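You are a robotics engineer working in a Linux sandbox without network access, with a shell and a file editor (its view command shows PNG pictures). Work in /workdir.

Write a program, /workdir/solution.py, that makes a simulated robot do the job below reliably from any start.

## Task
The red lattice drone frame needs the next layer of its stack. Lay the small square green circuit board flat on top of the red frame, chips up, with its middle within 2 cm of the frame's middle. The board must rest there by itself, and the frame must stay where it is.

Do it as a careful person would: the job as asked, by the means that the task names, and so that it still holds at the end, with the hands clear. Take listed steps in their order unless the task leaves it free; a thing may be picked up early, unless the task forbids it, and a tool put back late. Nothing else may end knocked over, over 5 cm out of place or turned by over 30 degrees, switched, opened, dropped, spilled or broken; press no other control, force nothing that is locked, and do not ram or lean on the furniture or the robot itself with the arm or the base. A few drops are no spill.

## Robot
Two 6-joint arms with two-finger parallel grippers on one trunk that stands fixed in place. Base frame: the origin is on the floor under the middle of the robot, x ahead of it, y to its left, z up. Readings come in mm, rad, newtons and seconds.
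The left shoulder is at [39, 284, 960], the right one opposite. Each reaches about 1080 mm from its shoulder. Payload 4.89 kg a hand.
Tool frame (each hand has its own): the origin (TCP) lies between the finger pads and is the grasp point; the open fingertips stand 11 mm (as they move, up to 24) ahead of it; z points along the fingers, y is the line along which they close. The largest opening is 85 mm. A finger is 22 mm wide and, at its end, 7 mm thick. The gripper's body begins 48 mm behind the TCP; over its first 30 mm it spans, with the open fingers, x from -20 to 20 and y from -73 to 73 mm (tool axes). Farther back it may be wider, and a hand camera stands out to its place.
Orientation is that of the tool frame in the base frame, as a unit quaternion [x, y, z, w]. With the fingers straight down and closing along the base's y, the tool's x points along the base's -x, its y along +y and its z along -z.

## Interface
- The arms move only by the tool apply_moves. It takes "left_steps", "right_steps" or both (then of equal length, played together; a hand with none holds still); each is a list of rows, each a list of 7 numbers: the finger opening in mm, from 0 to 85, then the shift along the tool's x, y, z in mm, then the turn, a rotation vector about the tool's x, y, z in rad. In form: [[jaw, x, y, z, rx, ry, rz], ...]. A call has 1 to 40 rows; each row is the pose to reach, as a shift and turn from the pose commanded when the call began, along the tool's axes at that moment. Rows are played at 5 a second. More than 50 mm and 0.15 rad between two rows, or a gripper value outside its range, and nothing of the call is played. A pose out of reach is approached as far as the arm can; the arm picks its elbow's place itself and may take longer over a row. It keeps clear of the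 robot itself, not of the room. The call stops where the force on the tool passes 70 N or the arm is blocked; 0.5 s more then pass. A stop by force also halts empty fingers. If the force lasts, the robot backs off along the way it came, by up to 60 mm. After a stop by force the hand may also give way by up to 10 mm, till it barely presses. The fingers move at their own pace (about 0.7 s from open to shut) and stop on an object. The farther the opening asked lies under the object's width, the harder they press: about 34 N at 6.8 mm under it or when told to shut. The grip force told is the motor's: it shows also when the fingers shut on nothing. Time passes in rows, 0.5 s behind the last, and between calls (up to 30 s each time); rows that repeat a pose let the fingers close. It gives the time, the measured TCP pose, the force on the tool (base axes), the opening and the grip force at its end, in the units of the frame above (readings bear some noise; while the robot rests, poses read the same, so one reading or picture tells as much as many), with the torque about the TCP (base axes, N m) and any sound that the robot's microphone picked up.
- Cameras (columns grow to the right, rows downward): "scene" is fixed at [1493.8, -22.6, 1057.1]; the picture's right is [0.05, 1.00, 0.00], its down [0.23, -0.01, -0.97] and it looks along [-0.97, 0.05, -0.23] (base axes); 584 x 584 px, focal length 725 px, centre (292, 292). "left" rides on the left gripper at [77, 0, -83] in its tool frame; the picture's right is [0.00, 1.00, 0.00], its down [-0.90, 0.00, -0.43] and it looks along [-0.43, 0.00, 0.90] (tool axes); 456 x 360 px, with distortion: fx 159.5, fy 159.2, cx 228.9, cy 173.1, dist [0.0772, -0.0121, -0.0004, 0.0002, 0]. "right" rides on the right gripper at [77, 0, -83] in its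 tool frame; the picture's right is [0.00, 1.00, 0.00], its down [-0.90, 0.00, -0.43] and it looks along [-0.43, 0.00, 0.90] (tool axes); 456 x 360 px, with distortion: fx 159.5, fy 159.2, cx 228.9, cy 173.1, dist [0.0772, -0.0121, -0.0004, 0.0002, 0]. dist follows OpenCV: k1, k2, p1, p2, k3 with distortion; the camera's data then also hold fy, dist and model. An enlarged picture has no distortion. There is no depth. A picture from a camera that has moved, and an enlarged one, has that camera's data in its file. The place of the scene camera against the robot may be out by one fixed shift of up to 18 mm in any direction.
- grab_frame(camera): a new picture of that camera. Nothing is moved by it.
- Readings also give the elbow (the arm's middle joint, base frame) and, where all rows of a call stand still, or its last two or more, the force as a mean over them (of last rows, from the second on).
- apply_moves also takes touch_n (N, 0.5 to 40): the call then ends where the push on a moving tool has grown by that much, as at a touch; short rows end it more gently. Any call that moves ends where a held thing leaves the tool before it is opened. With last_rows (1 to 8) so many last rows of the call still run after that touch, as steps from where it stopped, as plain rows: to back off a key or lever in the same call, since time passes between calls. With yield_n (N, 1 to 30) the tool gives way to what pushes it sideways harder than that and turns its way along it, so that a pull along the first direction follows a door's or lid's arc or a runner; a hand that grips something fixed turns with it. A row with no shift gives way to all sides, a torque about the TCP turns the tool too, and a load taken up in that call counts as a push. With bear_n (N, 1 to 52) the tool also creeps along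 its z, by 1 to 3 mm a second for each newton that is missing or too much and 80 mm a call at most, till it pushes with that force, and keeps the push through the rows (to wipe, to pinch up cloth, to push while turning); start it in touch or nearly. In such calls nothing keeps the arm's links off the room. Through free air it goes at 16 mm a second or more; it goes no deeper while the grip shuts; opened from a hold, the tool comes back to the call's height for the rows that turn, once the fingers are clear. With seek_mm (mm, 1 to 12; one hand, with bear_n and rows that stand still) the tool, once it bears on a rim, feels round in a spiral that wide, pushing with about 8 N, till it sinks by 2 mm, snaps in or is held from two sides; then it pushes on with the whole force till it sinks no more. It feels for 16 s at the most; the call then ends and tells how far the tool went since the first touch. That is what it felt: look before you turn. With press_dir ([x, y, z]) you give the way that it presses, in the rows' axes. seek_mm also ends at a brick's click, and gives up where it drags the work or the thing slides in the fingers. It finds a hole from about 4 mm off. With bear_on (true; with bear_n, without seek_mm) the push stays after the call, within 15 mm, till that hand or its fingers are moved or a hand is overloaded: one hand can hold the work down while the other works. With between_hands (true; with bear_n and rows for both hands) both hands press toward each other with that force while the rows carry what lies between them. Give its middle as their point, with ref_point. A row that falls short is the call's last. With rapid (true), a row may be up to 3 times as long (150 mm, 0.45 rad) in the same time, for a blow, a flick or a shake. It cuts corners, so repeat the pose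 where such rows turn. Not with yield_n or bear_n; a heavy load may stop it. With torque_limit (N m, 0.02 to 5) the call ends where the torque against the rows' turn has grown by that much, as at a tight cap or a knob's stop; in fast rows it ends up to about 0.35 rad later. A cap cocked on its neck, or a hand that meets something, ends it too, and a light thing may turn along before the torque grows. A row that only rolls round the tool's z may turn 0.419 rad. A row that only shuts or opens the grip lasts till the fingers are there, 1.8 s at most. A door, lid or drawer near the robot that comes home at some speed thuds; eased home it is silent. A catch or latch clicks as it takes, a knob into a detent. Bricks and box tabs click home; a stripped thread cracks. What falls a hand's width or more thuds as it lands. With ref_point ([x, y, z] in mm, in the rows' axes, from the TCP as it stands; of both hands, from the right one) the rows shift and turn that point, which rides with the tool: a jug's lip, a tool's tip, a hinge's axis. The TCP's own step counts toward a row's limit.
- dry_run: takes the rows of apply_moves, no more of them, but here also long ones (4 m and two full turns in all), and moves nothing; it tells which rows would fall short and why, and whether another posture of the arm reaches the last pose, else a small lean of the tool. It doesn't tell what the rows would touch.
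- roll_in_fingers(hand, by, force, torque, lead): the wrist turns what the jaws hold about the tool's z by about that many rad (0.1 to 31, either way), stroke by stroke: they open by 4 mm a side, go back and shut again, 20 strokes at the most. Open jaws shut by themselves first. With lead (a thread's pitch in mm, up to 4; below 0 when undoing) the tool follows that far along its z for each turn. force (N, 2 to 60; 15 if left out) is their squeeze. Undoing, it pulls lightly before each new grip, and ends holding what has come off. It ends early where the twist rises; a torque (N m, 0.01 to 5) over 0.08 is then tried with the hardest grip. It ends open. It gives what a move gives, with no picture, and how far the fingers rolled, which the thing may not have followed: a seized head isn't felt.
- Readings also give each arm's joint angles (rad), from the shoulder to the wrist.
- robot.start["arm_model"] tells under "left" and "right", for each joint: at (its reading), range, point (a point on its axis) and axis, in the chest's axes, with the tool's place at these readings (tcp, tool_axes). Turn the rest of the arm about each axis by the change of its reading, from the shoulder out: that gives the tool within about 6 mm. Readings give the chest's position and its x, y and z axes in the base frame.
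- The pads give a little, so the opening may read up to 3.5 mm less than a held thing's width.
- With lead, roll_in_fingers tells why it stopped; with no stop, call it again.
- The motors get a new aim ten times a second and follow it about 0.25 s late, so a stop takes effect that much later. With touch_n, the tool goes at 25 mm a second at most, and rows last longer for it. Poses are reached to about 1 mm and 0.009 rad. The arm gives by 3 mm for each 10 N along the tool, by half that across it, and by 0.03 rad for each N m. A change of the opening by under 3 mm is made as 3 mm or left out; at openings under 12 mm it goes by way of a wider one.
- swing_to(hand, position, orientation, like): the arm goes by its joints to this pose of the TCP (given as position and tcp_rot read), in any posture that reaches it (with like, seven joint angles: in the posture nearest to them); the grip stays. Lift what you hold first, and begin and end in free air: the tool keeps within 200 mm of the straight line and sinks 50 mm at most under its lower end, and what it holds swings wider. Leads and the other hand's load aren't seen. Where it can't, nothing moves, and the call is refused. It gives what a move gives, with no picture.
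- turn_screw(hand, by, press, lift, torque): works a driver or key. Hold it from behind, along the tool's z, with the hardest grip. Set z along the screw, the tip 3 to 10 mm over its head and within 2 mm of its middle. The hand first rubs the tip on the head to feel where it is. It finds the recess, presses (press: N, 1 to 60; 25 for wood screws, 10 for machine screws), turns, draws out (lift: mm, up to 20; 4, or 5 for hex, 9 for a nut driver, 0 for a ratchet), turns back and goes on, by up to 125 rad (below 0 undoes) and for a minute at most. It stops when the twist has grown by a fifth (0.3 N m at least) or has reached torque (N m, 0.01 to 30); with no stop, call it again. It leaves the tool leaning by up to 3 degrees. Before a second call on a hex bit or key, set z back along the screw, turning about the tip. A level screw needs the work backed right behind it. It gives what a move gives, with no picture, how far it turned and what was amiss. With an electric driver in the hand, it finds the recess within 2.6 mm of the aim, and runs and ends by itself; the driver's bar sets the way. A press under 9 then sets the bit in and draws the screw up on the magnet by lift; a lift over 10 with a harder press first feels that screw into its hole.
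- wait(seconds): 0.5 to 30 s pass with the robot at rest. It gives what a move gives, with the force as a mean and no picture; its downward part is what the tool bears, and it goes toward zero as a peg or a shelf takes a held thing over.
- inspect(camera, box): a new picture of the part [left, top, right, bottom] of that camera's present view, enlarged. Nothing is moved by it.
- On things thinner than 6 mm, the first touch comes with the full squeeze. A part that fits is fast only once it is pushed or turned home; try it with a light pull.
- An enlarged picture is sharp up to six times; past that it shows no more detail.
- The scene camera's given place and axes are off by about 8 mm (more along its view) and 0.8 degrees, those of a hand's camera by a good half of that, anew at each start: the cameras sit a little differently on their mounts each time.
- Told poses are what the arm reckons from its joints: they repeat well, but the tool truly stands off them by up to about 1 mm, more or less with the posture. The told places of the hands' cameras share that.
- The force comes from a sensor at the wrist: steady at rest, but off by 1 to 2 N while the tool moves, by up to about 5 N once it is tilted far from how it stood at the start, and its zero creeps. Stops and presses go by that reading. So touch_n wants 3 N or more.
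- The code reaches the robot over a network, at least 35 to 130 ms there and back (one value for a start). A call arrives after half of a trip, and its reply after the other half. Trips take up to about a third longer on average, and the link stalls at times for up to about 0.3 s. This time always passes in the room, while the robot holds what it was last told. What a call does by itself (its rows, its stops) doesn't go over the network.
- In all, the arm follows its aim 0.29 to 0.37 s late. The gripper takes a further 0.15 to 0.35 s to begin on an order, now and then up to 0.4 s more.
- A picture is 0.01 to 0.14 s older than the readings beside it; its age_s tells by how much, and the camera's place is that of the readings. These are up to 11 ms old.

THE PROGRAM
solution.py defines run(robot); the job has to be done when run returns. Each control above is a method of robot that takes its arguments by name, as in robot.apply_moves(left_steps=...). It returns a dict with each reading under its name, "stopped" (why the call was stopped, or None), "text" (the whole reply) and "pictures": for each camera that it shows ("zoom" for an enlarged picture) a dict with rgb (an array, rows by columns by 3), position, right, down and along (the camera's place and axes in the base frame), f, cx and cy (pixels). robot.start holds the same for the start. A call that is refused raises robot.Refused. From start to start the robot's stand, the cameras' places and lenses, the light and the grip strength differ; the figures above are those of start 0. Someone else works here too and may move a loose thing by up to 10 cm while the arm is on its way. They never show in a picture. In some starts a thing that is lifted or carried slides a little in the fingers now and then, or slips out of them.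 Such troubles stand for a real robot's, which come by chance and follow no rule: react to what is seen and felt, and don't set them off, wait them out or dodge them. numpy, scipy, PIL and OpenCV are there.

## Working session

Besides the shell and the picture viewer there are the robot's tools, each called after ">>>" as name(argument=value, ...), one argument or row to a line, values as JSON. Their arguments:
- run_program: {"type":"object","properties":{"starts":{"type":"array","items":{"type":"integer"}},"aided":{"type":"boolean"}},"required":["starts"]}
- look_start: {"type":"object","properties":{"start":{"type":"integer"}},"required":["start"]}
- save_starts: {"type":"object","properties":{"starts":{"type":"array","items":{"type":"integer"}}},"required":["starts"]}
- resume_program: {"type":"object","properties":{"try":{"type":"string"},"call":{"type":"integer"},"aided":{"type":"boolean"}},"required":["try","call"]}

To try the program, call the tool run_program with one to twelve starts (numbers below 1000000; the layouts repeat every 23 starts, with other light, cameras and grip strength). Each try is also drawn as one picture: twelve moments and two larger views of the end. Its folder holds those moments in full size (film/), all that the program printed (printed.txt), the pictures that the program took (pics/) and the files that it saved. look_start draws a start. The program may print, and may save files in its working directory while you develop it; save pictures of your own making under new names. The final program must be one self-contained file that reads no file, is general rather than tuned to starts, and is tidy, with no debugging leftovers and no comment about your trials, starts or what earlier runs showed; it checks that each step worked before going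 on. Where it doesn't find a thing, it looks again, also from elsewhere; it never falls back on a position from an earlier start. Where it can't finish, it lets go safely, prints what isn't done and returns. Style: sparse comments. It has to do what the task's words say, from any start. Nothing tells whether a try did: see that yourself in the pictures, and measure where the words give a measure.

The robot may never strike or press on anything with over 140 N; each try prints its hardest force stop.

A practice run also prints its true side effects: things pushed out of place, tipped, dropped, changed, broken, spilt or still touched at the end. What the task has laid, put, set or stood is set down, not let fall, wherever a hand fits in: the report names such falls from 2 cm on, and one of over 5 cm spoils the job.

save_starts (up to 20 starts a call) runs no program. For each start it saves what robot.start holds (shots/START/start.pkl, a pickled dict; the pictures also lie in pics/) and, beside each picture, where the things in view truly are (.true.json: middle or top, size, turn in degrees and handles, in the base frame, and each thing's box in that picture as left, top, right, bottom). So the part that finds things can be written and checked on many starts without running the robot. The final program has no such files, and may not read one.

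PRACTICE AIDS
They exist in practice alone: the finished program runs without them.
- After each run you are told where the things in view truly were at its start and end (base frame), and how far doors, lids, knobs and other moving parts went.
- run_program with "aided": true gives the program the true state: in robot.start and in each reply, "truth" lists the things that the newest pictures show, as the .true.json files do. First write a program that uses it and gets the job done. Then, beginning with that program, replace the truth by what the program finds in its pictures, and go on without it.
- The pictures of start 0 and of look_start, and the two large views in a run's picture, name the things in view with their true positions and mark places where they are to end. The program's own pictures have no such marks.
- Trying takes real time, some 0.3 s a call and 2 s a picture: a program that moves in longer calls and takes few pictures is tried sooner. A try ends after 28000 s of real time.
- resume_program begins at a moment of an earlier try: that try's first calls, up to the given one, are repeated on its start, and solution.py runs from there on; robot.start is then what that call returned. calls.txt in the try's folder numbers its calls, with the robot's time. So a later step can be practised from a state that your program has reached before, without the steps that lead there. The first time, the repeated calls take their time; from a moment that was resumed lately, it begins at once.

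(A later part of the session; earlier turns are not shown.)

>>> run_program(
  starts=[112,113,114,115,116,117,118,119,120,121,122,123],
)

```text
start 112: the program ran to its end; ended at 54 s after 40 calls; force stops 0; side effects: none; picture: runs/022_start112/film.png
truly, at the start (base frame, mm): speed controller board middle [820.0, -150.0, 753.0], turned 0.0 degrees; red printed frame middle [875.0, 171.0, 769.0], turned 0.0 degrees; hex driver middle [570.0, 281.0, 759.0], turned 88.0 degrees; hex driver middle [535.0, 271.0, 759.0], turned 92.0 degrees; nut driver middle [500.0, 252.0, 759.0], turned 86.0 degrees; nut tray middle [525.0, 420.0, 758.0], turned 0.0 degrees; black case zip middle [627.0, 71.0, 770.0], slid to 0.0 (shut 0.0, open 98.0); black case lid middle [653.0, -141.0, 761.0], turned to 180.0 degrees (shut 0.0, open 180.0); grey case zip middle [782.0, 285.0, 771.0], slid to -0.0 (shut 0.0, open 143.0); failed print middle [771.0, 170.0, 757.0], turned 0.0 degrees; action camera middle [732.0, 84.0, 762.0], turned -20.0 degrees; record button middle [735.0, 74.0, 771.0], slid to -0.0 (shut 0.0, open 2.0); kitchen scale tare button middle [508.0, 503.0, 769.0], slid to -0.0 (shut 0.0, open 2.0); rear right ducted propeller middle [846.0, 331.0, 780.0], turned to 0.0 degrees (shut 0.0, open 360.0); rolled wrist strap middle [702.0, -49.0, 762.0], turned -6.0 degrees; black case middle [675.0, -5.0, 766.0], turned -6.0 degrees
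truly, at the end (base frame, mm): speed controller board middle [869.0, 172.0, 791.0], turned -45.0 degrees; red printed frame middle [875.0, 171.0, 769.0], turned 0.0 degrees; hex driver middle [570.0, 281.0, 759.0], turned 88.0 degrees; hex driver middle [535.0, 271.0, 759.0], turned 92.0 degrees; nut driver middle [500.0, 252.0, 759.0], turned 86.0 degrees; grey case zip middle [782.0, 285.0, 771.0], slid to -0.0 (shut 0.0, open 143.0); rear left ducted propeller middle [847.0, 410.0, 780.0], turned to 0.0 degrees (shut 0.0, open 360.0); rear right ducted propeller middle [846.0, 331.0, 780.0], turned to 0.0 degrees (shut 0.0, open 360.0); grey case middle [853.0, 378.0, 767.0], turned 1.0 degrees; black case lid middle [653.0, -141.0, 761.0], turned to 180.0 degrees (shut 0.0, open 180.0); ducted mini drone middle [869.0, 370.0, 783.0], turned -1.0 degrees
truly, parts that move: black case zip slides from 0 (shut) to 98 (open) mm: 0 at the start, 0 to 0 on the way, 0 at the end; black case lid turns from 0 (shut) to 180 (open) degrees: 180 at the start, 180 to 180 on the way, 180 at the end; grey case zip slides from 0 (shut) to 143 (open) mm: -0 at the start, -0 to -0 on the way, -0 at the end; record button slides from 0 (shut) to 2 (open) mm: -0 at the start, -0 to -0 on the way, -0 at the end; kitchen scale tare button slides from 0 (shut) to 2 (open) mm: -0 at the start, -0 to -0 on the way, -0 at the end; rear right ducted propeller turns from 0 (shut) to 360 (open) degrees: 0 at the start, 0 to 0 on the way, 0 at the end; front right ducted propeller turns from 0 (shut) to 360 (open) degrees: 0 at the start, 0 to 0 on the way, 0 at the end; rear right motor turns from 0 (shut) to 360 (open) degrees: 0 at the start, 0 to 0 on the way, 0 at the end
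Done: the board lies on top of the frame.

start 113: the program ran to its end; ended at 468 s after 284 calls; force stops 0; side effects: none; picture: runs/022_start113/film.png
truly, at the start (base frame, mm): speed controller board middle [820.0, -150.0, 753.0], turned 0.0 degrees; red printed frame middle [875.0, 171.0, 769.0], turned 0.0 degrees; grey case zip middle [782.0, 285.0, 771.0], slid to -0.0 (shut 0.0, open 143.0); black case lid middle [653.0, -141.0, 761.0], turned to 180.0 degrees (shut 0.0, open 180.0); rear right ducted propeller middle [846.0, 331.0, 780.0], turned to 0.0 degrees (shut 0.0, open 360.0); hex driver middle [570.0, 281.0, 759.0], turned 88.0 degrees; rear left ducted propeller middle [847.0, 410.0, 780.0], turned to 0.0 degrees (shut 0.0, open 360.0); failed print middle [771.0, 170.0, 757.0], turned 0.0 degrees; ducted mini drone middle [869.0, 370.0, 783.0], turned -1.0 degrees; grey case middle [853.0, 378.0, 767.0], turned 1.0 degrees; front right ducted propeller middle [901.0, 331.0, 780.0], turned to 0.0 degrees (shut 0.0, open 360.0); hex driver middle [535.0, 271.0, 759.0], turned 92.0 degrees; rolled wrist strap middle [702.0, -49.0, 762.0], turned -6.0 degrees; front left ducted propeller middle [901.0, 409.0, 780.0], turned to 0.0 degrees (shut 0.0, open 360.0); nut tray middle [525.0, 420.0, 758.0], turned 0.0 degrees; nut driver middle [500.0, 252.0, 759.0], turned 86.0 degrees
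truly, at the end (base frame, mm): speed controller board middle [870.0, 172.0, 791.0], turned 45.0 degrees; red printed frame middle [875.0, 171.0, 769.0], turned 0.0 degrees; kitchen scale tare button middle [508.0, 503.0, 769.0], slid to -0.0 (shut 0.0, open 2.0); nut tray middle [525.0, 420.0, 758.0], turned 0.0 degrees; kitchen scale middle [570.0, 545.0, 759.0], turned -90.0 degrees; hex driver middle [570.0, 281.0, 759.0], turned 88.0 degrees; hex driver middle [535.0, 271.0, 759.0], turned 92.0 degrees; nut driver middle [500.0, 252.0, 759.0], turned 86.0 degrees; grey case zip middle [782.0, 285.0, 771.0], slid to -0.0 (shut 0.0, open 143.0); rear left ducted propeller middle [847.0, 410.0, 780.0], turned to 0.0 degrees (shut 0.0, open 360.0); rear right ducted propeller middle [846.0, 331.0, 780.0], turned to 0.0 degrees (shut 0.0, open 360.0); grey case middle [853.0, 378.0, 767.0], turned 1.0 degrees; black case lid middle [653.0, -141.0, 761.0], turned to 180.0 degrees (shut 0.0, open 180.0); ducted mini drone middle [869.0, 370.0, 783.0], turned -1.0 degrees; front left ducted propeller middle [901.0, 409.0, 780.0], turned to 0.0 degrees (shut 0.0, open 360.0); mini drone power button middle [905.0, 370.0, 794.0], slid to -0.0 (shut 0.0, open 2.0)
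truly, parts that move: grey case zip slides from 0 (shut) to 143 (open) mm: -0 at the start, -0 to -0 on the way, -0 at the end; black case lid turns from 0 (shut) to 180 (open) degrees: 180 at the start, 180 to 180 on the way, 180 at the end; rear right ducted propeller turns from 0 (shut) to 360 (open) degrees: 0 at the start, 0 to 0 on the way, 0 at the end; rear left ducted propeller turns from 0 (shut) to 360 (open) degrees: 0 at the start, 0 to 0 on the way, 0 at the end; front right ducted propeller turns from 0 (shut) to 360 (open) degrees: 0 at the start, 0 to 0 on the way, 0 at the end; front left ducted propeller turns from 0 (shut) to 360 (open) degrees: 0 at the start, 0 to 0 on the way, 0 at the end; record button slides from 0 (shut) to 2 (open) mm: -0 at the start, -0 to -0 on the way, -0 at the end; front left yellow propeller turns from 0 (shut) to 360 (open) degrees: 0 at the start, 0 to 0 on the way, 0 at the end
Setback: the board left the fingers
Setback: a finger met something beside the board
Setback: the fingertips did not come down on the board
Setback: the fingertips did not come down on the board
Setback: the fingertips did not come down on the board
Setback: the board left the fingers
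Setback: the board left the fingers
Setback: the board did not come to rest at the height expected
Setback: the board did not come to rest at the height expected
Done: the board lies on top of the frame.

start 114: the program ran to its end; ended at 57 s after 42 calls; force stops 0; side effects: none; picture: runs/022_start114/film.png
truly, at the start (base frame, mm): speed controller board middle [820.0, -150.0, 753.0], turned 0.0 degrees; red printed frame middle [875.0, 171.0, 769.0], turned 0.0 degrees; hex driver middle [570.0, 281.0, 759.0], turned 88.0 degrees; hex driver middle [535.0, 271.0, 759.0], turned 92.0 degrees; nut driver middle [500.0, 252.0, 759.0], turned 86.0 degrees; black case zip middle [627.0, 71.0, 770.0], slid to 0.0 (shut 0.0, open 98.0); black case lid middle [653.0, -141.0, 761.0], turned to 180.0 degrees (shut 0.0, open 180.0); failed print middle [771.0, 170.0, 757.0], turned 0.0 degrees; grey case zip middle [782.0, 285.0, 771.0], slid to -0.0 (shut 0.0, open 143.0); record button middle [735.0, 74.0, 771.0], slid to -0.0 (shut 0.0, open 2.0); action camera middle [732.0, 84.0, 762.0], turned -20.0 degrees; nut tray middle [525.0, 420.0, 758.0], turned 0.0 degrees; propeller nut middle [907.0, -159.0, 787.0], turned 0.0 degrees; black case middle [675.0, -5.0, 766.0], turned -6.0 degrees; clockwise green propeller middle [917.0, -154.0, 780.0], turned 0.0 degrees; lens hood middle [704.0, 4.0, 765.0], turned -6.0 degrees
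truly, at the end (base frame, mm): speed controller board middle [870.0, 172.0, 791.0], turned -44.0 degrees; red printed frame middle [875.0, 171.0, 769.0], turned 0.0 degrees; kitchen scale tare button middle [508.0, 503.0, 769.0], slid to -0.0 (shut 0.0, open 2.0); nut tray middle [525.0, 420.0, 758.0], turned 0.0 degrees; kitchen scale middle [570.0, 545.0, 759.0], turned -90.0 degrees; hex driver middle [570.0, 281.0, 759.0], turned 88.0 degrees; hex driver middle [535.0, 271.0, 759.0], turned 92.0 degrees; nut driver middle [500.0, 252.0, 759.0], turned 86.0 degrees; grey case zip middle [782.0, 285.0, 771.0], slid to -0.0 (shut 0.0, open 143.0); rear left ducted propeller middle [847.0, 410.0, 780.0], turned to 0.0 degrees (shut 0.0, open 360.0); rear right ducted propeller middle [846.0, 331.0, 780.0], turned to 0.0 degrees (shut 0.0, open 360.0); grey case middle [853.0, 378.0, 767.0], turned 1.0 degrees; black case lid middle [653.0, -141.0, 761.0], turned to 180.0 degrees (shut 0.0, open 180.0); ducted mini drone middle [869.0, 370.0, 783.0], turned -1.0 degrees; front left ducted propeller middle [901.0, 409.0, 780.0], turned to 0.0 degrees (shut 0.0, open 360.0); mini drone power button middle [905.0, 370.0, 794.0], slid to -0.0 (shut 0.0, open 2.0)
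truly, parts that move: black case zip slides from 0 (shut) to 98 (open) mm: 0 at the start, 0 to 0 on the way, 0 at the end; black case lid turns from 0 (shut) to 180 (open) degrees: 180 at the start, 180 to 180 on the way, 180 at the end; grey case zip slides from 0 (shut) to 143 (open) mm: -0 at the start, -0 to -0 on the way, -0 at the end; record button slides from 0 (shut) to 2 (open) mm: -0 at the start, -0 to -0 on the way, -0 at the end; rear right ducted propeller turns from 0 (shut) to 360 (open) degrees: 0 at the start, 0 to 0 on the way, 0 at the end; kitchen scale tare button slides from 0 (shut) to 2 (open) mm: -0 at the start, -0 to -0 on the way, -0 at the end; front right ducted propeller turns from 0 (shut) to 360 (open) degrees: 0 at the start, 0 to 0 on the way, 0 at the end; front left yellow propeller turns from 0 (shut) to 360 (open) degrees: 0 at the start, 0 to 0 on the way, 0 at the end
Done: the board lies on top of the frame.

start 115: the program ran to its end; ended at 72 s after 48 calls; force stops 0; side effects: none; picture: runs/022_start115/film.png
truly, at the start (base frame, mm): speed controller board middle [820.0, -200.0, 753.0], turned 0.0 degrees; red printed frame middle [875.0, 121.0, 769.0], turned 0.0 degrees; grey case zip middle [782.0, 235.0, 771.0], slid to -0.0 (shut 0.0, open 143.0); rear left ducted propeller middle [847.0, 360.0, 780.0], turned to 0.0 degrees (shut 0.0, open 360.0); rear right ducted propeller middle [846.0, 281.0, 780.0], turned to 0.0 degrees (shut 0.0, open 360.0); grey case middle [853.0, 328.0, 767.0], turned 1.0 degrees; ducted mini drone middle [869.0, 320.0, 783.0], turned -1.0 degrees; nut tray middle [525.0, 370.0, 758.0], turned 0.0 degrees; hex driver middle [570.0, 231.0, 759.0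], turned 88.0 degrees; front left ducted propeller middle [901.0, 359.0, 780.0], turned to 0.0 degrees (shut 0.0, open 360.0); front right ducted propeller middle [901.0, 281.0, 780.0], turned to 0.0 degrees (shut 0.0, open 360.0); kitchen scale middle [570.0, 495.0, 759.0], turned -90.0 degrees; hex driver middle [535.0, 221.0, 759.0], turned 92.0 degrees; kitchen scale tare button middle [508.0, 453.0, 769.0], slid to -0.0 (shut 0.0, open 2.0); black case lid middle [653.0, -191.0, 761.0], turned to 180.0 degrees (shut 0.0, open 180.0); failed print middle [771.0, 120.0, 757.0], turned 0.0 degrees
truly, at the end (base frame, mm): speed controller board middle [870.0, 122.0, 791.0], turned -45.0 degrees; red printed frame middle [875.0, 121.0, 769.0], turned 0.0 degrees; kitchen scale middle [570.0, 495.0, 759.0], turned -90.0 degrees; nut tray middle [525.0, 370.0, 758.0], turned 0.0 degrees; flight battery middle [525.0, 650.0, 765.0], turned 90.0 degrees; flight battery middle [595.0, 630.0, 765.0], turned 90.0 degrees; flight battery middle [665.0, 670.0, 765.0], turned 90.0 degrees; blue battery plug middle [595.0, 743.0, 754.0], turned 0.0 degrees; hex driver middle [570.0, 231.0, 759.0], turned 88.0 degrees; hex driver middle [535.0, 221.0, 759.0], turned 92.0 degrees; nut driver middle [500.0, 202.0, 759.0], turned 86.0 degrees; black case lid middle [653.0, -191.0, 761.0], turned to 180.0 degrees (shut 0.0, open 180.0); grey case lid middle [851.0, 507.0, 760.0], turned to 180.0 degrees (shut 0.0, open 180.0); silver-spoked motor bell middle [762.0, 718.0, 764.0], turned to 0.0 degrees (shut 0.0, open 360.0); rear left ducted propeller middle [847.0, 360.0, 780.0], turned to 0.0 degrees (shut 0.0, open 360.0); grey case zip middle [782.0, 235.0, 771.0], slid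 to -0.0 (shut 0.0, open 143.0)
truly, parts that move: grey case zip slides from 0 (shut) to 143 (open) mm: -0 at the start, -0 to -0 on the way, -0 at the end; rear left ducted propeller turns from 0 (shut) to 360 (open) degrees: 0 at the start, 0 to 0 on the way, 0 at the end; rear right ducted propeller turns from 0 (shut) to 360 (open) degrees: 0 at the start, 0 to 0 on the way, 0 at the end; front left ducted propeller turns from 0 (shut) to 360 (open) degrees: 0 at the start, 0 to 0 on the way, 0 at the end; front right ducted propeller turns from 0 (shut) to 360 (open) degrees: 0 at the start, 0 to 0 on the way, 0 at the end; kitchen scale tare button slides from 0 (shut) to 2 (open) mm: -0 at the start, -0 to -0 on the way, -0 at the end; black case lid turns from 0 (shut) to 180 (open) degrees: 180 at the start, 180 to 180 on the way, 180 at the end; grey case lid turns from 0 (shut) to 180 (open) degrees: 180 at the start, 180 to 180 on the way, 180 at the end
Done: the board lies on top of the frame.

start 116: the program ran to its end; ended at 61 s after 41 calls; force stops 0; side effects: none; picture: runs/022_start116/film.png
truly, at the start (base frame, mm): speed controller board middle [820.0, -100.0, 753.0], turned 0.0 degrees; red printed frame middle [875.0, 221.0, 769.0], turned 0.0 degrees; black case lid middle [653.0, -91.0, 761.0], turned to 180.0 degrees (shut 0.0, open 180.0); hex driver middle [535.0, 321.0, 759.0], turned 92.0 degrees; nut driver middle [500.0, 302.0, 759.0], turned 86.0 degrees; hex driver middle [570.0, 331.0, 759.0], turned 88.0 degrees; black case zip middle [627.0, 121.0, 770.0], slid to 0.0 (shut 0.0, open 98.0); rolled wrist strap middle [702.0, 1.0, 762.0], turned -6.0 degrees; black case middle [675.0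, 45.0, 766.0], turned -6.0 degrees; nut tray middle [525.0, 470.0, 758.0], turned 0.0 degrees; lens hood middle [704.0, 54.0, 765.0], turned -6.0 degrees; grey case zip middle [782.0, 335.0, 771.0], slid to -0.0 (shut 0.0, open 143.0); action camera middle [732.0, 134.0, 762.0], turned -20.0 degrees; failed print middle [771.0, 220.0, 757.0], turned 0.0 degrees; kitchen scale tare button middle [508.0, 553.0, 769.0], slid to -0.0 (shut 0.0, open 2.0); olive printed frame middle [824.0, 22.0, 762.0], turned 0.0 degrees
truly, at the end (base frame, mm): speed controller board middle [870.0, 222.0, 791.0], turned 46.0 degrees; red printed frame middle [875.0, 221.0, 769.0], turned 0.0 degrees; nut tray middle [525.0, 470.0, 758.0], turned 0.0 degrees; kitchen scale middle [570.0, 595.0, 759.0], turned -90.0 degrees; hex driver middle [570.0, 331.0, 759.0], turned 88.0 degrees; hex driver middle [535.0, 321.0, 759.0], turned 92.0 degrees; nut driver middle [500.0, 302.0, 759.0], turned 86.0 degrees; flight battery middle [595.0, 730.0, 765.0], turned 90.0 degrees; flight battery middle [525.0, 750.0, 765.0], turned 90.0 degrees; grey case zip middle [782.0, 335.0, 771.0], slid to -0.0 (shut 0.0, open 143.0); rear left ducted propeller middle [847.0, 460.0, 780.0], turned to 0.0 degrees (shut 0.0, open 360.0); flight battery middle [665.0, 770.0, 765.0], turned 90.0 degrees; rear right ducted propeller middle [846.0, 381.0, 780.0], turned to 0.0 degrees (shut 0.0, open 360.0); grey case middle [853.0, 428.0, 767.0], turned 1.0 degrees; ducted mini drone middle [869.0, 420.0, 783.0], turned -1.0 degrees; grey case lid middle [851.0, 607.0, 760.0], turned to 180.0 degrees (shut 0.0, open 180.0)
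truly, parts that move: black case lid turns from 0 (shut) to 180 (open) degrees: 180 at the start, 180 to 180 on the way, 180 at the end; black case zip slides from 0 (shut) to 98 (open) mm: 0 at the start, 0 to 0 on the way, 0 at the end; grey case zip slides from 0 (shut) to 143 (open) mm: -0 at the start, -0 to -0 on the way, -0 at the end; kitchen scale tare button slides from 0 (shut) to 2 (open) mm: -0 at the start, -0 to -0 on the way, -0 at the end; rear right ducted propeller turns from 0 (shut) to 360 (open) degrees: 0 at the start, 0 to 0 on the way, 0 at the end; front right ducted propeller turns from 0 (shut) to 360 (open) degrees: 0 at the start, 0 to 0 on the way, 0 at the end; rear left ducted propeller turns from 0 (shut) to 360 (open) degrees: 0 at the start, 0 to 0 on the way, 0 at the end; front left ducted propeller turns from 0 (shut) to 360 (open) degrees: 0 at the start, 0 to 0 on the way, 0 at the end
Done: the board lies on top of the frame.

start 117: the program ran to its end; ended at 55 s after 38 calls; force stops 0; side effects: none; picture: runs/022_start117/film.png
truly, at the start (base frame, mm): speed controller board middle [820.0, -150.0, 753.0], turned 0.0 degrees; red printed frame middle [875.0, 171.0, 769.0], turned 0.0 degrees; hex driver middle [570.0, 281.0, 759.0], turned 88.0 degrees; hex driver middle [535.0, 271.0, 759.0], turned 92.0 degrees; nut driver middle [500.0, 252.0, 759.0], turned 86.0 degrees; nut tray middle [525.0, 420.0, 758.0], turned 0.0 degrees; grey case zip middle [782.0, 285.0, 771.0], slid to -0.0 (shut 0.0, open 143.0); black case lid middle [653.0, -141.0, 761.0], turned to 180.0 degrees (shut 0.0, open 180.0); failed print middle [771.0, 170.0, 757.0], turned 0.0 degrees; kitchen scale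 tare button middle [508.0, 503.0, 769.0], slid to -0.0 (shut 0.0, open 2.0); rear right ducted propeller middle [846.0, 331.0, 780.0], turned to 0.0 degrees (shut 0.0, open 360.0); black case zip middle [627.0, 71.0, 770.0], slid to 0.0 (shut 0.0, open 98.0); kitchen scale middle [570.0, 545.0, 759.0], turned -90.0 degrees; rear left ducted propeller middle [847.0, 410.0, 780.0], turned to 0.0 degrees (shut 0.0, open 360.0); grey case middle [853.0, 378.0, 767.0], turned 1.0 degrees; action camera middle [732.0, 84.0, 762.0], turned -20.0 degrees
truly, at the end (base frame, mm): speed controller board middle [869.0, 173.0, 791.0], turned -44.0 degrees; red printed frame middle [875.0, 171.0, 769.0], turned 0.0 degrees; hex driver middle [570.0, 281.0, 759.0], turned 88.0 degrees; hex driver middle [535.0, 271.0, 759.0], turned 92.0 degrees; nut driver middle [500.0, 252.0, 759.0], turned 86.0 degrees; grey case zip middle [782.0, 285.0, 771.0], slid to -0.0 (shut 0.0, open 143.0); rear left ducted propeller middle [847.0, 410.0, 780.0], turned to 0.0 degrees (shut 0.0, open 360.0); grey case lid middle [851.0, 557.0, 760.0], turned to 180.0 degrees (shut 0.0, open 180.0); rear right ducted propeller middle [846.0, 331.0, 780.0], turned to 0.0 degrees (shut 0.0, open 360.0); grey case middle [853.0, 378.0, 767.0], turned 1.0 degrees; black case lid middle [653.0, -141.0, 761.0], turned to 180.0 degrees (shut 0.0, open 180.0); ducted mini drone middle [869.0, 370.0, 783.0], turned -1.0 degrees; front left ducted propeller middle [901.0, 409.0, 780.0], turned to 0.0 degrees (shut 0.0, open 360.0); mini drone power button middle [905.0, 370.0, 794.0], slid to -0.0 (shut 0.0, open 2.0); failed print middle [771.0, 170.0, 757.0], turned 0.0 degrees
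truly, parts that move: grey case zip slides from 0 (shut) to 143 (open) mm: -0 at the start, -0 to -0 on the way, -0 at the end; black case lid turns from 0 (shut) to 180 (open) degrees: 180 at the start, 180 to 180 on the way, 180 at the end; kitchen scale tare button slides from 0 (shut) to 2 (open) mm: -0 at the start, -0 to -0 on the way, -0 at the end; rear right ducted propeller turns from 0 (shut) to 360 (open) degrees: 0 at the start, 0 to 0 on the way, 0 at the end; black case zip slides from 0 (shut) to 98 (open) mm: 0 at the start, 0 to 0 on the way, 0 at the end; rear left ducted propeller turns from 0 (shut) to 360 (open) degrees: 0 at the start, 0 to 0 on the way, 0 at the end; record button slides from 0 (shut) to 2 (open) mm: -0 at the start, -0 to -0 on the way, -0 at the end; front right ducted propeller turns from 0 (shut) to 360 (open) degrees: 0 at the start, 0 to 0 on the way, 0 at the end
Done: the board lies on top of the frame.

start 118: the program ran to its end; ended at 219 s after 133 calls; force stops 0; side effects: none; picture: runs/022_start118/film.png
truly, at the start (base frame, mm): speed controller board middle [820.0, -200.0, 753.0], turned 0.0 degrees; red printed frame middle [875.0, 121.0, 769.0], turned 0.0 degrees; grey case zip middle [782.0, 235.0, 771.0], slid to -0.0 (shut 0.0, open 143.0); black case lid middle [653.0, -191.0, 761.0], turned to 180.0 degrees (shut 0.0, open 180.0); hex driver middle [570.0, 231.0, 759.0], turned 88.0 degrees; rear right ducted propeller middle [846.0, 281.0, 780.0], turned to 0.0 degrees (shut 0.0, open 360.0); hex driver middle [535.0, 221.0, 759.0], turned 92.0 degrees; rear left ducted propeller middle [847.0, 360.0, 780.0], turned to 0.0 degrees (shut 0.0, open 360.0); nut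 tray middle [525.0, 370.0, 758.0], turned 0.0 degrees; rolled wrist strap middle [702.0, -99.0, 762.0], turned -6.0 degrees; ducted mini drone middle [869.0, 320.0, 783.0], turned -1.0 degrees; grey case middle [853.0, 328.0, 767.0], turned 1.0 degrees; failed print middle [771.0, 120.0, 757.0], turned 0.0 degrees; nut driver middle [500.0, 202.0, 759.0], turned 86.0 degrees; propeller nut middle [907.0, -209.0, 787.0], turned 0.0 degrees; front right ducted propeller middle [901.0, 281.0, 780.0], turned to 0.0 degrees (shut 0.0, open 360.0)
truly, at the end (base frame, mm): speed controller board middle [870.0, 124.0, 791.0], turned 135.0 degrees; red printed frame middle [875.0, 122.0, 769.0], turned 0.0 degrees; kitchen scale middle [570.0, 495.0, 759.0], turned -90.0 degrees; nut tray middle [525.0, 370.0, 758.0], turned 0.0 degrees; flight battery middle [525.0, 650.0, 765.0], turned 90.0 degrees; flight battery middle [595.0, 630.0, 765.0], turned 90.0 degrees; flight battery middle [665.0, 670.0, 765.0], turned 90.0 degrees; red battery plug middle [525.0, 760.0, 754.0], turned 0.0 degrees; hex driver middle [570.0, 231.0, 759.0], turned 88.0 degrees; hex driver middle [535.0, 221.0, 759.0], turned 92.0 degrees; nut driver middle [500.0, 202.0, 759.0], turned 86.0 degrees; black case lid middle [653.0, -191.0, 761.0], turned to 180.0 degrees (shut 0.0, open 180.0); grey case lid middle [851.0, 507.0, 760.0], turned to 180.0 degrees (shut 0.0, open 180.0); rear left ducted propeller middle [847.0, 360.0, 780.0], turned to 0.0 degrees (shut 0.0, open 360.0); grey case zip middle [782.0, 235.0, 771.0], slid to -0.0 (shut 0.0, open 143.0)
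truly, parts that move: grey case zip slides from 0 (shut) to 143 (open) mm: -0 at the start, -0 to -0 on the way, -0 at the end; black case lid turns from 0 (shut) to 180 (open) degrees: 180 at the start, 180 to 180 on the way, 180 at the end; rear right ducted propeller turns from 0 (shut) to 360 (open) degrees: 0 at the start, 0 to 0 on the way, 0 at the end; rear left ducted propeller turns from 0 (shut) to 360 (open) degrees: 0 at the start, 0 to 0 on the way, 0 at the end; front right ducted propeller turns from 0 (shut) to 360 (open) degrees: 0 at the start, 0 to 0 on the way, 0 at the end; front left ducted propeller turns from 0 (shut) to 360 (open) degrees: 0 at the start, 0 to 0 on the way, 0 at the end; kitchen scale tare button slides from 0 (shut) to 2 (open) mm: -0 at the start, -0 to -0 on the way, -0 at the end; rear left motor turns from 0 (shut) to 360 (open) degrees: -0 at the start, -0 to -0 on the way, -0 at the end
Setback: the board left the fingers
Setback: the board left the fingers
Setback: the board left the fingers
Done: the board lies on top of the frame.

start 119: the program ran to its end; ended at 58 s after 39 calls; force stops 0; side effects: none; picture: runs/022_start119/film.png
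truly, at the start (base frame, mm): speed controller board middle [820.0, -100.0, 753.0], turned 0.0 degrees; red printed frame middle [875.0, 221.0, 769.0], turned 0.0 degrees; black case lid middle [653.0, -91.0, 761.0], turned to 180.0 degrees (shut 0.0, open 180.0); hex driver middle [570.0, 331.0, 759.0], turned 88.0 degrees; hex driver middle [535.0, 321.0, 759.0], turned 92.0 degrees; nut driver middle [500.0, 302.0, 759.0], turned 86.0 degrees; rolled wrist strap middle [702.0, 1.0, 762.0], turned -6.0 degrees; grey case zip middle [782.0, 335.0, 771.0], slid to -0.0 (shut 0.0, open 143.0); black case zip middle [627.0, 121.0, 770.0], slid to 0.0 (shut 0.0, open 98.0); failed print middle [771.0, 220.0, 757.0], turned 0.0 degrees; black case middle [675.0, 45.0, 766.0], turned -6.0 degrees; record button middle [735.0, 124.0, 771.0], slid to -0.0 (shut 0.0, open 2.0); action camera middle [732.0, 134.0, 762.0], turned -20.0 degrees; lens hood middle [704.0, 54.0, 765.0], turned -6.0 degrees; propeller nut middle [907.0, -109.0, 787.0], turned 0.0 degrees; clockwise green propeller middle [917.0, -104.0, 780.0], turned 0.0 degrees
truly, at the end (base frame, mm): speed controller board middle [870.0, 222.0, 791.0], turned 45.0 degrees; red printed frame middle [875.0, 221.0, 769.0], turned 0.0 degrees; hex driver middle [570.0, 331.0, 759.0], turned 88.0 degrees; hex driver middle [535.0, 321.0, 759.0], turned 92.0 degrees; nut driver middle [500.0, 302.0, 759.0], turned 86.0 degrees; grey case zip middle [782.0, 335.0, 771.0], slid to -0.0 (shut 0.0, open 143.0); rear left ducted propeller middle [847.0, 460.0, 780.0], turned to 0.0 degrees (shut 0.0, open 360.0); rear right ducted propeller middle [846.0, 381.0, 780.0], turned to 0.0 degrees (shut 0.0, open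 360.0); grey case middle [853.0, 428.0, 767.0], turned 1.0 degrees; ducted mini drone middle [869.0, 420.0, 783.0], turned -1.0 degrees
truly, parts that move: black case lid turns from 0 (shut) to 180 (open) degrees: 180 at the start, 180 to 180 on the way, 180 at the end; grey case zip slides from 0 (shut) to 143 (open) mm: -0 at the start, -0 to -0 on the way, -0 at the end; black case zip slides from 0 (shut) to 98 (open) mm: 0 at the start, 0 to 0 on the way, 0 at the end; record button slides from 0 (shut) to 2 (open) mm: -0 at the start, -0 to -0 on the way, -0 at the end; rear right ducted propeller turns from 0 (shut) to 360 (open) degrees: 0 at the start, 0 to 0 on the way, 0 at the end; front right ducted propeller turns from 0 (shut) to 360 (open) degrees: 0 at the start, 0 to 0 on the way, 0 at the end; rear left motor turns from 0 (shut) to 360 (open) degrees: -0 at the start, -0 to -0 on the way, -0 at the end; rear left ducted propeller turns from 0 (shut) to 360 (open) degrees: 0 at the start, 0 to 0 on the way, 0 at the end
Done: the board lies on top of the frame.

start 120: the program ran to its end; ended at 219 s after 135 calls; force stops 0; side effects: none; picture: runs/022_start120/film.png
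truly, at the start (base frame, mm): speed controller board middle [820.0, -150.0, 753.0], turned 0.0 degrees; red printed frame middle [875.0, 171.0, 769.0], turned 0.0 degrees; grey case zip middle [782.0, 285.0, 771.0], slid to -0.0 (shut 0.0, open 143.0); rear right ducted propeller middle [846.0, 331.0, 780.0], turned to 0.0 degrees (shut 0.0, open 360.0); black case lid middle [653.0, -141.0, 761.0], turned to 180.0 degrees (shut 0.0, open 180.0); failed print middle [771.0, 170.0, 757.0], turned 0.0 degrees; ducted mini drone middle [869.0, 370.0, 783.0], turned -1.0 degrees; front right ducted propeller middle [901.0, 331.0, 780.0], turned to 0.0 degrees (shut 0.0, open 360.0); rear left ducted propeller middle [847.0, 410.0, 780.0], turned to 0.0 degrees (shut 0.0, open 360.0); grey case middle [853.0, 378.0, 767.0], turned 1.0 degrees; mini drone power button middle [905.0, 370.0, 794.0], slid to -0.0 (shut 0.0, open 2.0); hex driver middle [570.0, 281.0, 759.0], turned 88.0 degrees; record button middle [735.0, 74.0, 771.0], slid to -0.0 (shut 0.0, open 2.0); action camera middle [732.0, 84.0, 762.0], turned -20.0 degrees; rolled wrist strap middle [702.0, -49.0, 762.0], turned -6.0 degrees; hex driver middle [535.0, 271.0, 759.0], turned 92.0 degrees
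truly, at the end (base frame, mm): speed controller board middle [869.0, 176.0, 791.0], turned -136.0 degrees; red printed frame middle [874.0, 175.0, 769.0], turned -2.0 degrees; hex driver middle [570.0, 281.0, 759.0], turned 88.0 degrees; hex driver middle [535.0, 271.0, 759.0], turned 92.0 degrees; nut driver middle [500.0, 252.0, 759.0], turned 86.0 degrees; grey case zip middle [782.0, 285.0, 771.0], slid to -0.0 (shut 0.0, open 143.0); rear left ducted propeller middle [847.0, 410.0, 780.0], turned to 0.0 degrees (shut 0.0, open 360.0); rear right ducted propeller middle [846.0, 331.0, 780.0], turned to 0.0 degrees (shut 0.0, open 360.0); grey case middle [853.0, 378.0, 767.0], turned 1.0 degrees; black case lid middle [653.0, -141.0, 761.0], turned to 180.0 degrees (shut 0.0, open 180.0); ducted mini drone middle [869.0, 370.0, 783.0], turned -1.0 degrees; front left ducted propeller middle [901.0, 409.0, 780.0], turned to 0.0 degrees (shut 0.0, open 360.0); mini drone power button middle [905.0, 370.0, 794.0], slid to -0.0 (shut 0.0, open 2.0)
truly, parts that move: grey case zip slides from 0 (shut) to 143 (open) mm: -0 at the start, -0 to -0 on the way, -0 at the end; rear right ducted propeller turns from 0 (shut) to 360 (open) degrees: 0 at the start, 0 to 0 on the way, 0 at the end; black case lid turns from 0 (shut) to 180 (open) degrees: 180 at the start, 180 to 180 on the way, 180 at the end; front right ducted propeller turns from 0 (shut) to 360 (open) degrees: 0 at the start, 0 to 0 on the way, 0 at the end; rear left ducted propeller turns from 0 (shut) to 360 (open) degrees: 0 at the start, 0 to 0 on the way, 0 at the end; mini drone power button slides from 0 (shut) to 2 (open) mm: -0 at the start, -0 to -0 on the way, -0 at the end; record button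 slides from 0 (shut) to 2 (open) mm: -0 at the start, -0 to -0 on the way, -0 at the end; black case zip slides from 0 (shut) to 98 (open) mm: 0 at the start, 0 to 0 on the way, 0 at the end
Setback: the board left the fingers
Setback: a finger met something beside the board
Setback: a finger met something beside the board
Done: the board lies on top of the frame.

start 121: the program ran to its end; ended at 69 s after 47 calls; force stops 0; side effects: none; picture: runs/022_start121/film.png
truly, at the start (base frame, mm): speed controller board middle [820.0, -200.0, 753.0], turned 0.0 degrees; red printed frame middle [875.0, 121.0, 769.0], turned 0.0 degrees; hex driver middle [570.0, 231.0, 759.0], turned 88.0 degrees; hex driver middle [535.0, 221.0, 759.0], turned 92.0 degrees; black case lid middle [653.0, -191.0, 761.0], turned to 180.0 degrees (shut 0.0, open 180.0); grey case zip middle [782.0, 235.0, 771.0], slid to -0.0 (shut 0.0, open 143.0); nut driver middle [500.0, 202.0, 759.0], turned 86.0 degrees; nut tray middle [525.0, 370.0, 758.0], turned 0.0 degrees; failed print middle [771.0, 120.0, 757.0], turned 0.0 degrees; rear right ducted propeller middle [846.0, 281.0, 780.0], turned to 0.0 degrees (shut 0.0, open 360.0); black case zip middle [627.0, 21.0, 770.0], slid to 0.0 (shut 0.0, open 98.0); rolled wrist strap middle [702.0, -99.0, 762.0], turned -6.0 degrees; rear left ducted propeller middle [847.0, 360.0, 780.0], turned to 0.0 degrees (shut 0.0, open 360.0); record button middle [735.0, 24.0, 771.0], slid to -0.0 (shut 0.0, open 2.0); action camera middle [732.0, 34.0, 762.0], turned -20.0 degrees; kitchen scale tare button middle [508.0, 453.0, 769.0], slid to -0.0 (shut 0.0, open 2.0)
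truly, at the end (base frame, mm): speed controller board middle [870.0, 123.0, 791.0], turned -44.0 degrees; red printed frame middle [875.0, 121.0, 769.0], turned 0.0 degrees; nut tray middle [525.0, 370.0, 758.0], turned 0.0 degrees; hex driver middle [570.0, 231.0, 759.0], turned 88.0 degrees; hex driver middle [535.0, 221.0, 759.0], turned 92.0 degrees; nut driver middle [500.0, 202.0, 759.0], turned 86.0 degrees; black case lid middle [653.0, -191.0, 761.0], turned to 180.0 degrees (shut 0.0, open 180.0); rear left ducted propeller middle [847.0, 360.0, 780.0], turned to 0.0 degrees (shut 0.0, open 360.0); grey case zip middle [782.0, 235.0, 771.0], slid to -0.0 (shut 0.0, open 143.0); grey case middle [853.0, 328.0, 767.0], turned 1.0 degrees
truly, parts that move: black case lid turns from 0 (shut) to 180 (open) degrees: 180 at the start, 180 to 180 on the way, 180 at the end; grey case zip slides from 0 (shut) to 143 (open) mm: -0 at the start, -0 to -0 on the way, -0 at the end; rear right ducted propeller turns from 0 (shut) to 360 (open) degrees: 0 at the start, 0 to 0 on the way, 0 at the end; black case zip slides from 0 (shut) to 98 (open) mm: 0 at the start, 0 to 0 on the way, 0 at the end; rear left ducted propeller turns from 0 (shut) to 360 (open) degrees: 0 at the start, 0 to 0 on the way, 0 at the end; record button slides from 0 (shut) to 2 (open) mm: -0 at the start, -0 to -0 on the way, -0 at the end; kitchen scale tare button slides from 0 (shut) to 2 (open) mm: -0 at the start, -0 to -0 on the way, -0 at the end; front right ducted propeller turns from 0 (shut) to 360 (open) degrees: 0 at the start, 0 to 0 on the way, 0 at the end
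Done: the board lies on top of the frame.

start 122: the program ran to its end; ended at 85 s after 60 calls; force stops 0; side effects: none; picture: runs/022_start122/film.png
truly, at the start (base frame, mm): speed controller board middle [820.0, -100.0, 753.0], turned 0.0 degrees; red printed frame middle [875.0, 221.0, 769.0], turned 0.0 degrees; grey case zip middle [782.0, 335.0, 771.0], slid to -0.0 (shut 0.0, open 143.0); rear left ducted propeller middle [847.0, 460.0, 780.0], turned to 0.0 degrees (shut 0.0, open 360.0); rear right ducted propeller middle [846.0, 381.0, 780.0], turned to 0.0 degrees (shut 0.0, open 360.0); nut tray middle [525.0, 470.0, 758.0], turned 0.0 degrees; grey case middle [853.0, 428.0, 767.0], turned 1.0 degrees; ducted mini drone middle [869.0, 420.0, 783.0], turned -1.0 degrees; hex driver middle [570.0, 331.0, 759.0], turned 88.0 degrees; kitchen scale middle [570.0, 595.0, 759.0], turned -90.0 degrees; kitchen scale tare button middle [508.0, 553.0, 769.0], slid to -0.0 (shut 0.0, open 2.0); front left ducted propeller middle [901.0, 459.0, 780.0], turned to 0.0 degrees (shut 0.0, open 360.0); hex driver middle [535.0, 321.0, 759.0], turned 92.0 degrees; front right ducted propeller middle [901.0, 381.0, 780.0], turned to 0.0 degrees (shut 0.0, open 360.0); failed print middle [771.0, 220.0, 757.0], turned 0.0 degrees; black case lid middle [653.0, -91.0, 761.0], turned to 180.0 degrees (shut 0.0, open 180.0)
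truly, at the end (base frame, mm): speed controller board middle [869.0, 222.0, 791.0], turned -45.0 degrees; red printed frame middle [875.0, 221.0, 769.0], turned 0.0 degrees; nut tray middle [525.0, 470.0, 758.0], turned 0.0 degrees; kitchen scale middle [570.0, 595.0, 759.0], turned -90.0 degrees; hex driver middle [570.0, 331.0, 759.0], turned 88.0 degrees; hex driver middle [535.0, 321.0, 759.0], turned 92.0 degrees; nut driver middle [500.0, 302.0, 759.0], turned 86.0 degrees; flight battery middle [595.0, 730.0, 765.0], turned 90.0 degrees; flight battery middle [525.0, 750.0, 765.0], turned 90.0 degrees; grey case zip middle [782.0, 335.0, 771.0], slid to -0.0 (shut 0.0, open 143.0); rear left ducted propeller middle [847.0, 460.0, 780.0], turned to 0.0 degrees (shut 0.0, open 360.0); flight battery middle [665.0, 770.0, 765.0], turned 90.0 degrees; rear right ducted propeller middle [846.0, 381.0, 780.0], turned to 0.0 degrees (shut 0.0, open 360.0); grey case middle [853.0, 428.0, 767.0], turned 1.0 degrees; ducted mini drone middle [869.0, 420.0, 783.0], turned -1.0 degrees; grey case lid middle [851.0, 607.0, 760.0], turned to 180.0 degrees (shut 0.0, open 180.0)
truly, parts that move: grey case zip slides from 0 (shut) to 143 (open) mm: -0 at the start, -0 to -0 on the way, -0 at the end; rear left ducted propeller turns from 0 (shut) to 360 (open) degrees: 0 at the start, 0 to 0 on the way, 0 at the end; rear right ducted propeller turns from 0 (shut) to 360 (open) degrees: 0 at the start, 0 to 0 on the way, 0 at the end; kitchen scale tare button slides from 0 (shut) to 2 (open) mm: -0 at the start, -0 to -0 on the way, -0 at the end; front left ducted propeller turns from 0 (shut) to 360 (open) degrees: 0 at the start, 0 to 0 on the way, 0 at the end;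 front right ducted propeller turns from 0 (shut) to 360 (open) degrees: 0 at the start, 0 to 0 on the way, 0 at the end; black case lid turns from 0 (shut) to 180 (open) degrees: 180 at the start, 180 to 180 on the way, 180 at the end; record button slides from 0 (shut) to 2 (open) mm: -0 at the start, -0 to -0 on the way, -0 at the end
Setback: the board left the fingers
Done: the board lies on top of the frame.

start 123: the program ran to its end; ended at 55 s after 40 calls; force stops 0; side effects: none; picture: runs/022_start123/film.png
truly, at the start (base frame, mm): speed controller board middle [820.0, -150.0, 753.0], turned 0.0 degrees; red printed frame middle [875.0, 171.0, 769.0], turned 0.0 degrees; hex driver middle [570.0, 281.0, 759.0], turned 88.0 degrees; hex driver middle [535.0, 271.0, 759.0], turned 92.0 degrees; nut driver middle [500.0, 252.0, 759.0], turned 86.0 degrees; black case lid middle [653.0, -141.0, 761.0], turned to 180.0 degrees (shut 0.0, open 180.0); grey case zip middle [782.0, 285.0, 771.0], slid to -0.0 (shut 0.0, open 143.0); nut tray middle [525.0, 420.0, 758.0], turned 0.0 degrees; black case zip middle [627.0, 71.0, 770.0], slid to 0.0 (shut 0.0, open 98.0); failed print middle [771.0, 170.0, 757.0], turned 0.0 degrees; action camera middle [732.0, 84.0, 762.0], turned -20.0 degrees; rear right ducted propeller middle [846.0, 331.0, 780.0], turned to 0.0 degrees (shut 0.0, open 360.0); rolled wrist strap middle [702.0, -49.0, 762.0], turned -6.0 degrees; kitchen scale tare button middle [508.0, 503.0, 769.0], slid to -0.0 (shut 0.0, open 2.0); black case middle [675.0, -5.0, 766.0], turned -6.0 degrees; lens hood middle [704.0, 4.0, 765.0], turned -6.0 degrees
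truly, at the end (base frame, mm): speed controller board middle [869.0, 172.0, 791.0], turned -45.0 degrees; red printed frame middle [875.0, 171.0, 769.0], turned 0.0 degrees; nut tray middle [525.0, 420.0, 758.0], turned 0.0 degrees; kitchen scale middle [570.0, 545.0, 759.0], turned -90.0 degrees; flight battery middle [595.0, 680.0, 765.0], turned 90.0 degrees; flight battery middle [525.0, 700.0, 765.0], turned 90.0 degrees; hex driver middle [570.0, 281.0, 759.0], turned 88.0 degrees; hex driver middle [535.0, 271.0, 759.0], turned 92.0 degrees; nut driver middle [500.0, 252.0, 759.0], turned 86.0 degrees; flight battery middle [665.0, 720.0, 765.0], turned 90.0 degrees; grey case zip middle [782.0, 285.0, 771.0], slid to -0.0 (shut 0.0, open 143.0); blue battery plug middle [595.0, 793.0, 754.0], turned 0.0 degrees; rear left ducted propeller middle [847.0, 410.0, 780.0], turned to 0.0 degrees (shut 0.0, open 360.0); grey case lid middle [851.0, 557.0, 760.0], turned to 180.0 degrees (shut 0.0, open 180.0); rear right ducted propeller middle [846.0, 331.0, 780.0], turned to 0.0 degrees (shut 0.0, open 360.0); grey case middle [853.0, 378.0, 767.0], turned 1.0 degrees
truly, parts that move: black case lid turns from 0 (shut) to 180 (open) degrees: 180 at the start, 180 to 180 on the way, 180 at the end; grey case zip slides from 0 (shut) to 143 (open) mm: -0 at the start, -0 to -0 on the way, -0 at the end; black case zip slides from 0 (shut) to 98 (open) mm: 0 at the start, 0 to 0 on the way, 0 at the end; rear right ducted propeller turns from 0 (shut) to 360 (open) degrees: 0 at the start, 0 to 0 on the way, 0 at the end; kitchen scale tare button slides from 0 (shut) to 2 (open) mm: -0 at the start, -0 to -0 on the way, -0 at the end; rear left ducted propeller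 turns from 0 (shut) to 360 (open) degrees: 0 at the start, 0 to 0 on the way, 0 at the end; front right ducted propeller turns from 0 (shut) to 360 (open) degrees: 0 at the start, 0 to 0 on the way, 0 at the end; front left ducted propeller turns from 0 (shut) to 360 (open) degrees: 0 at the start, 0 to 0 on the way, 0 at the end
Done: the board lies on top of the frame.
```

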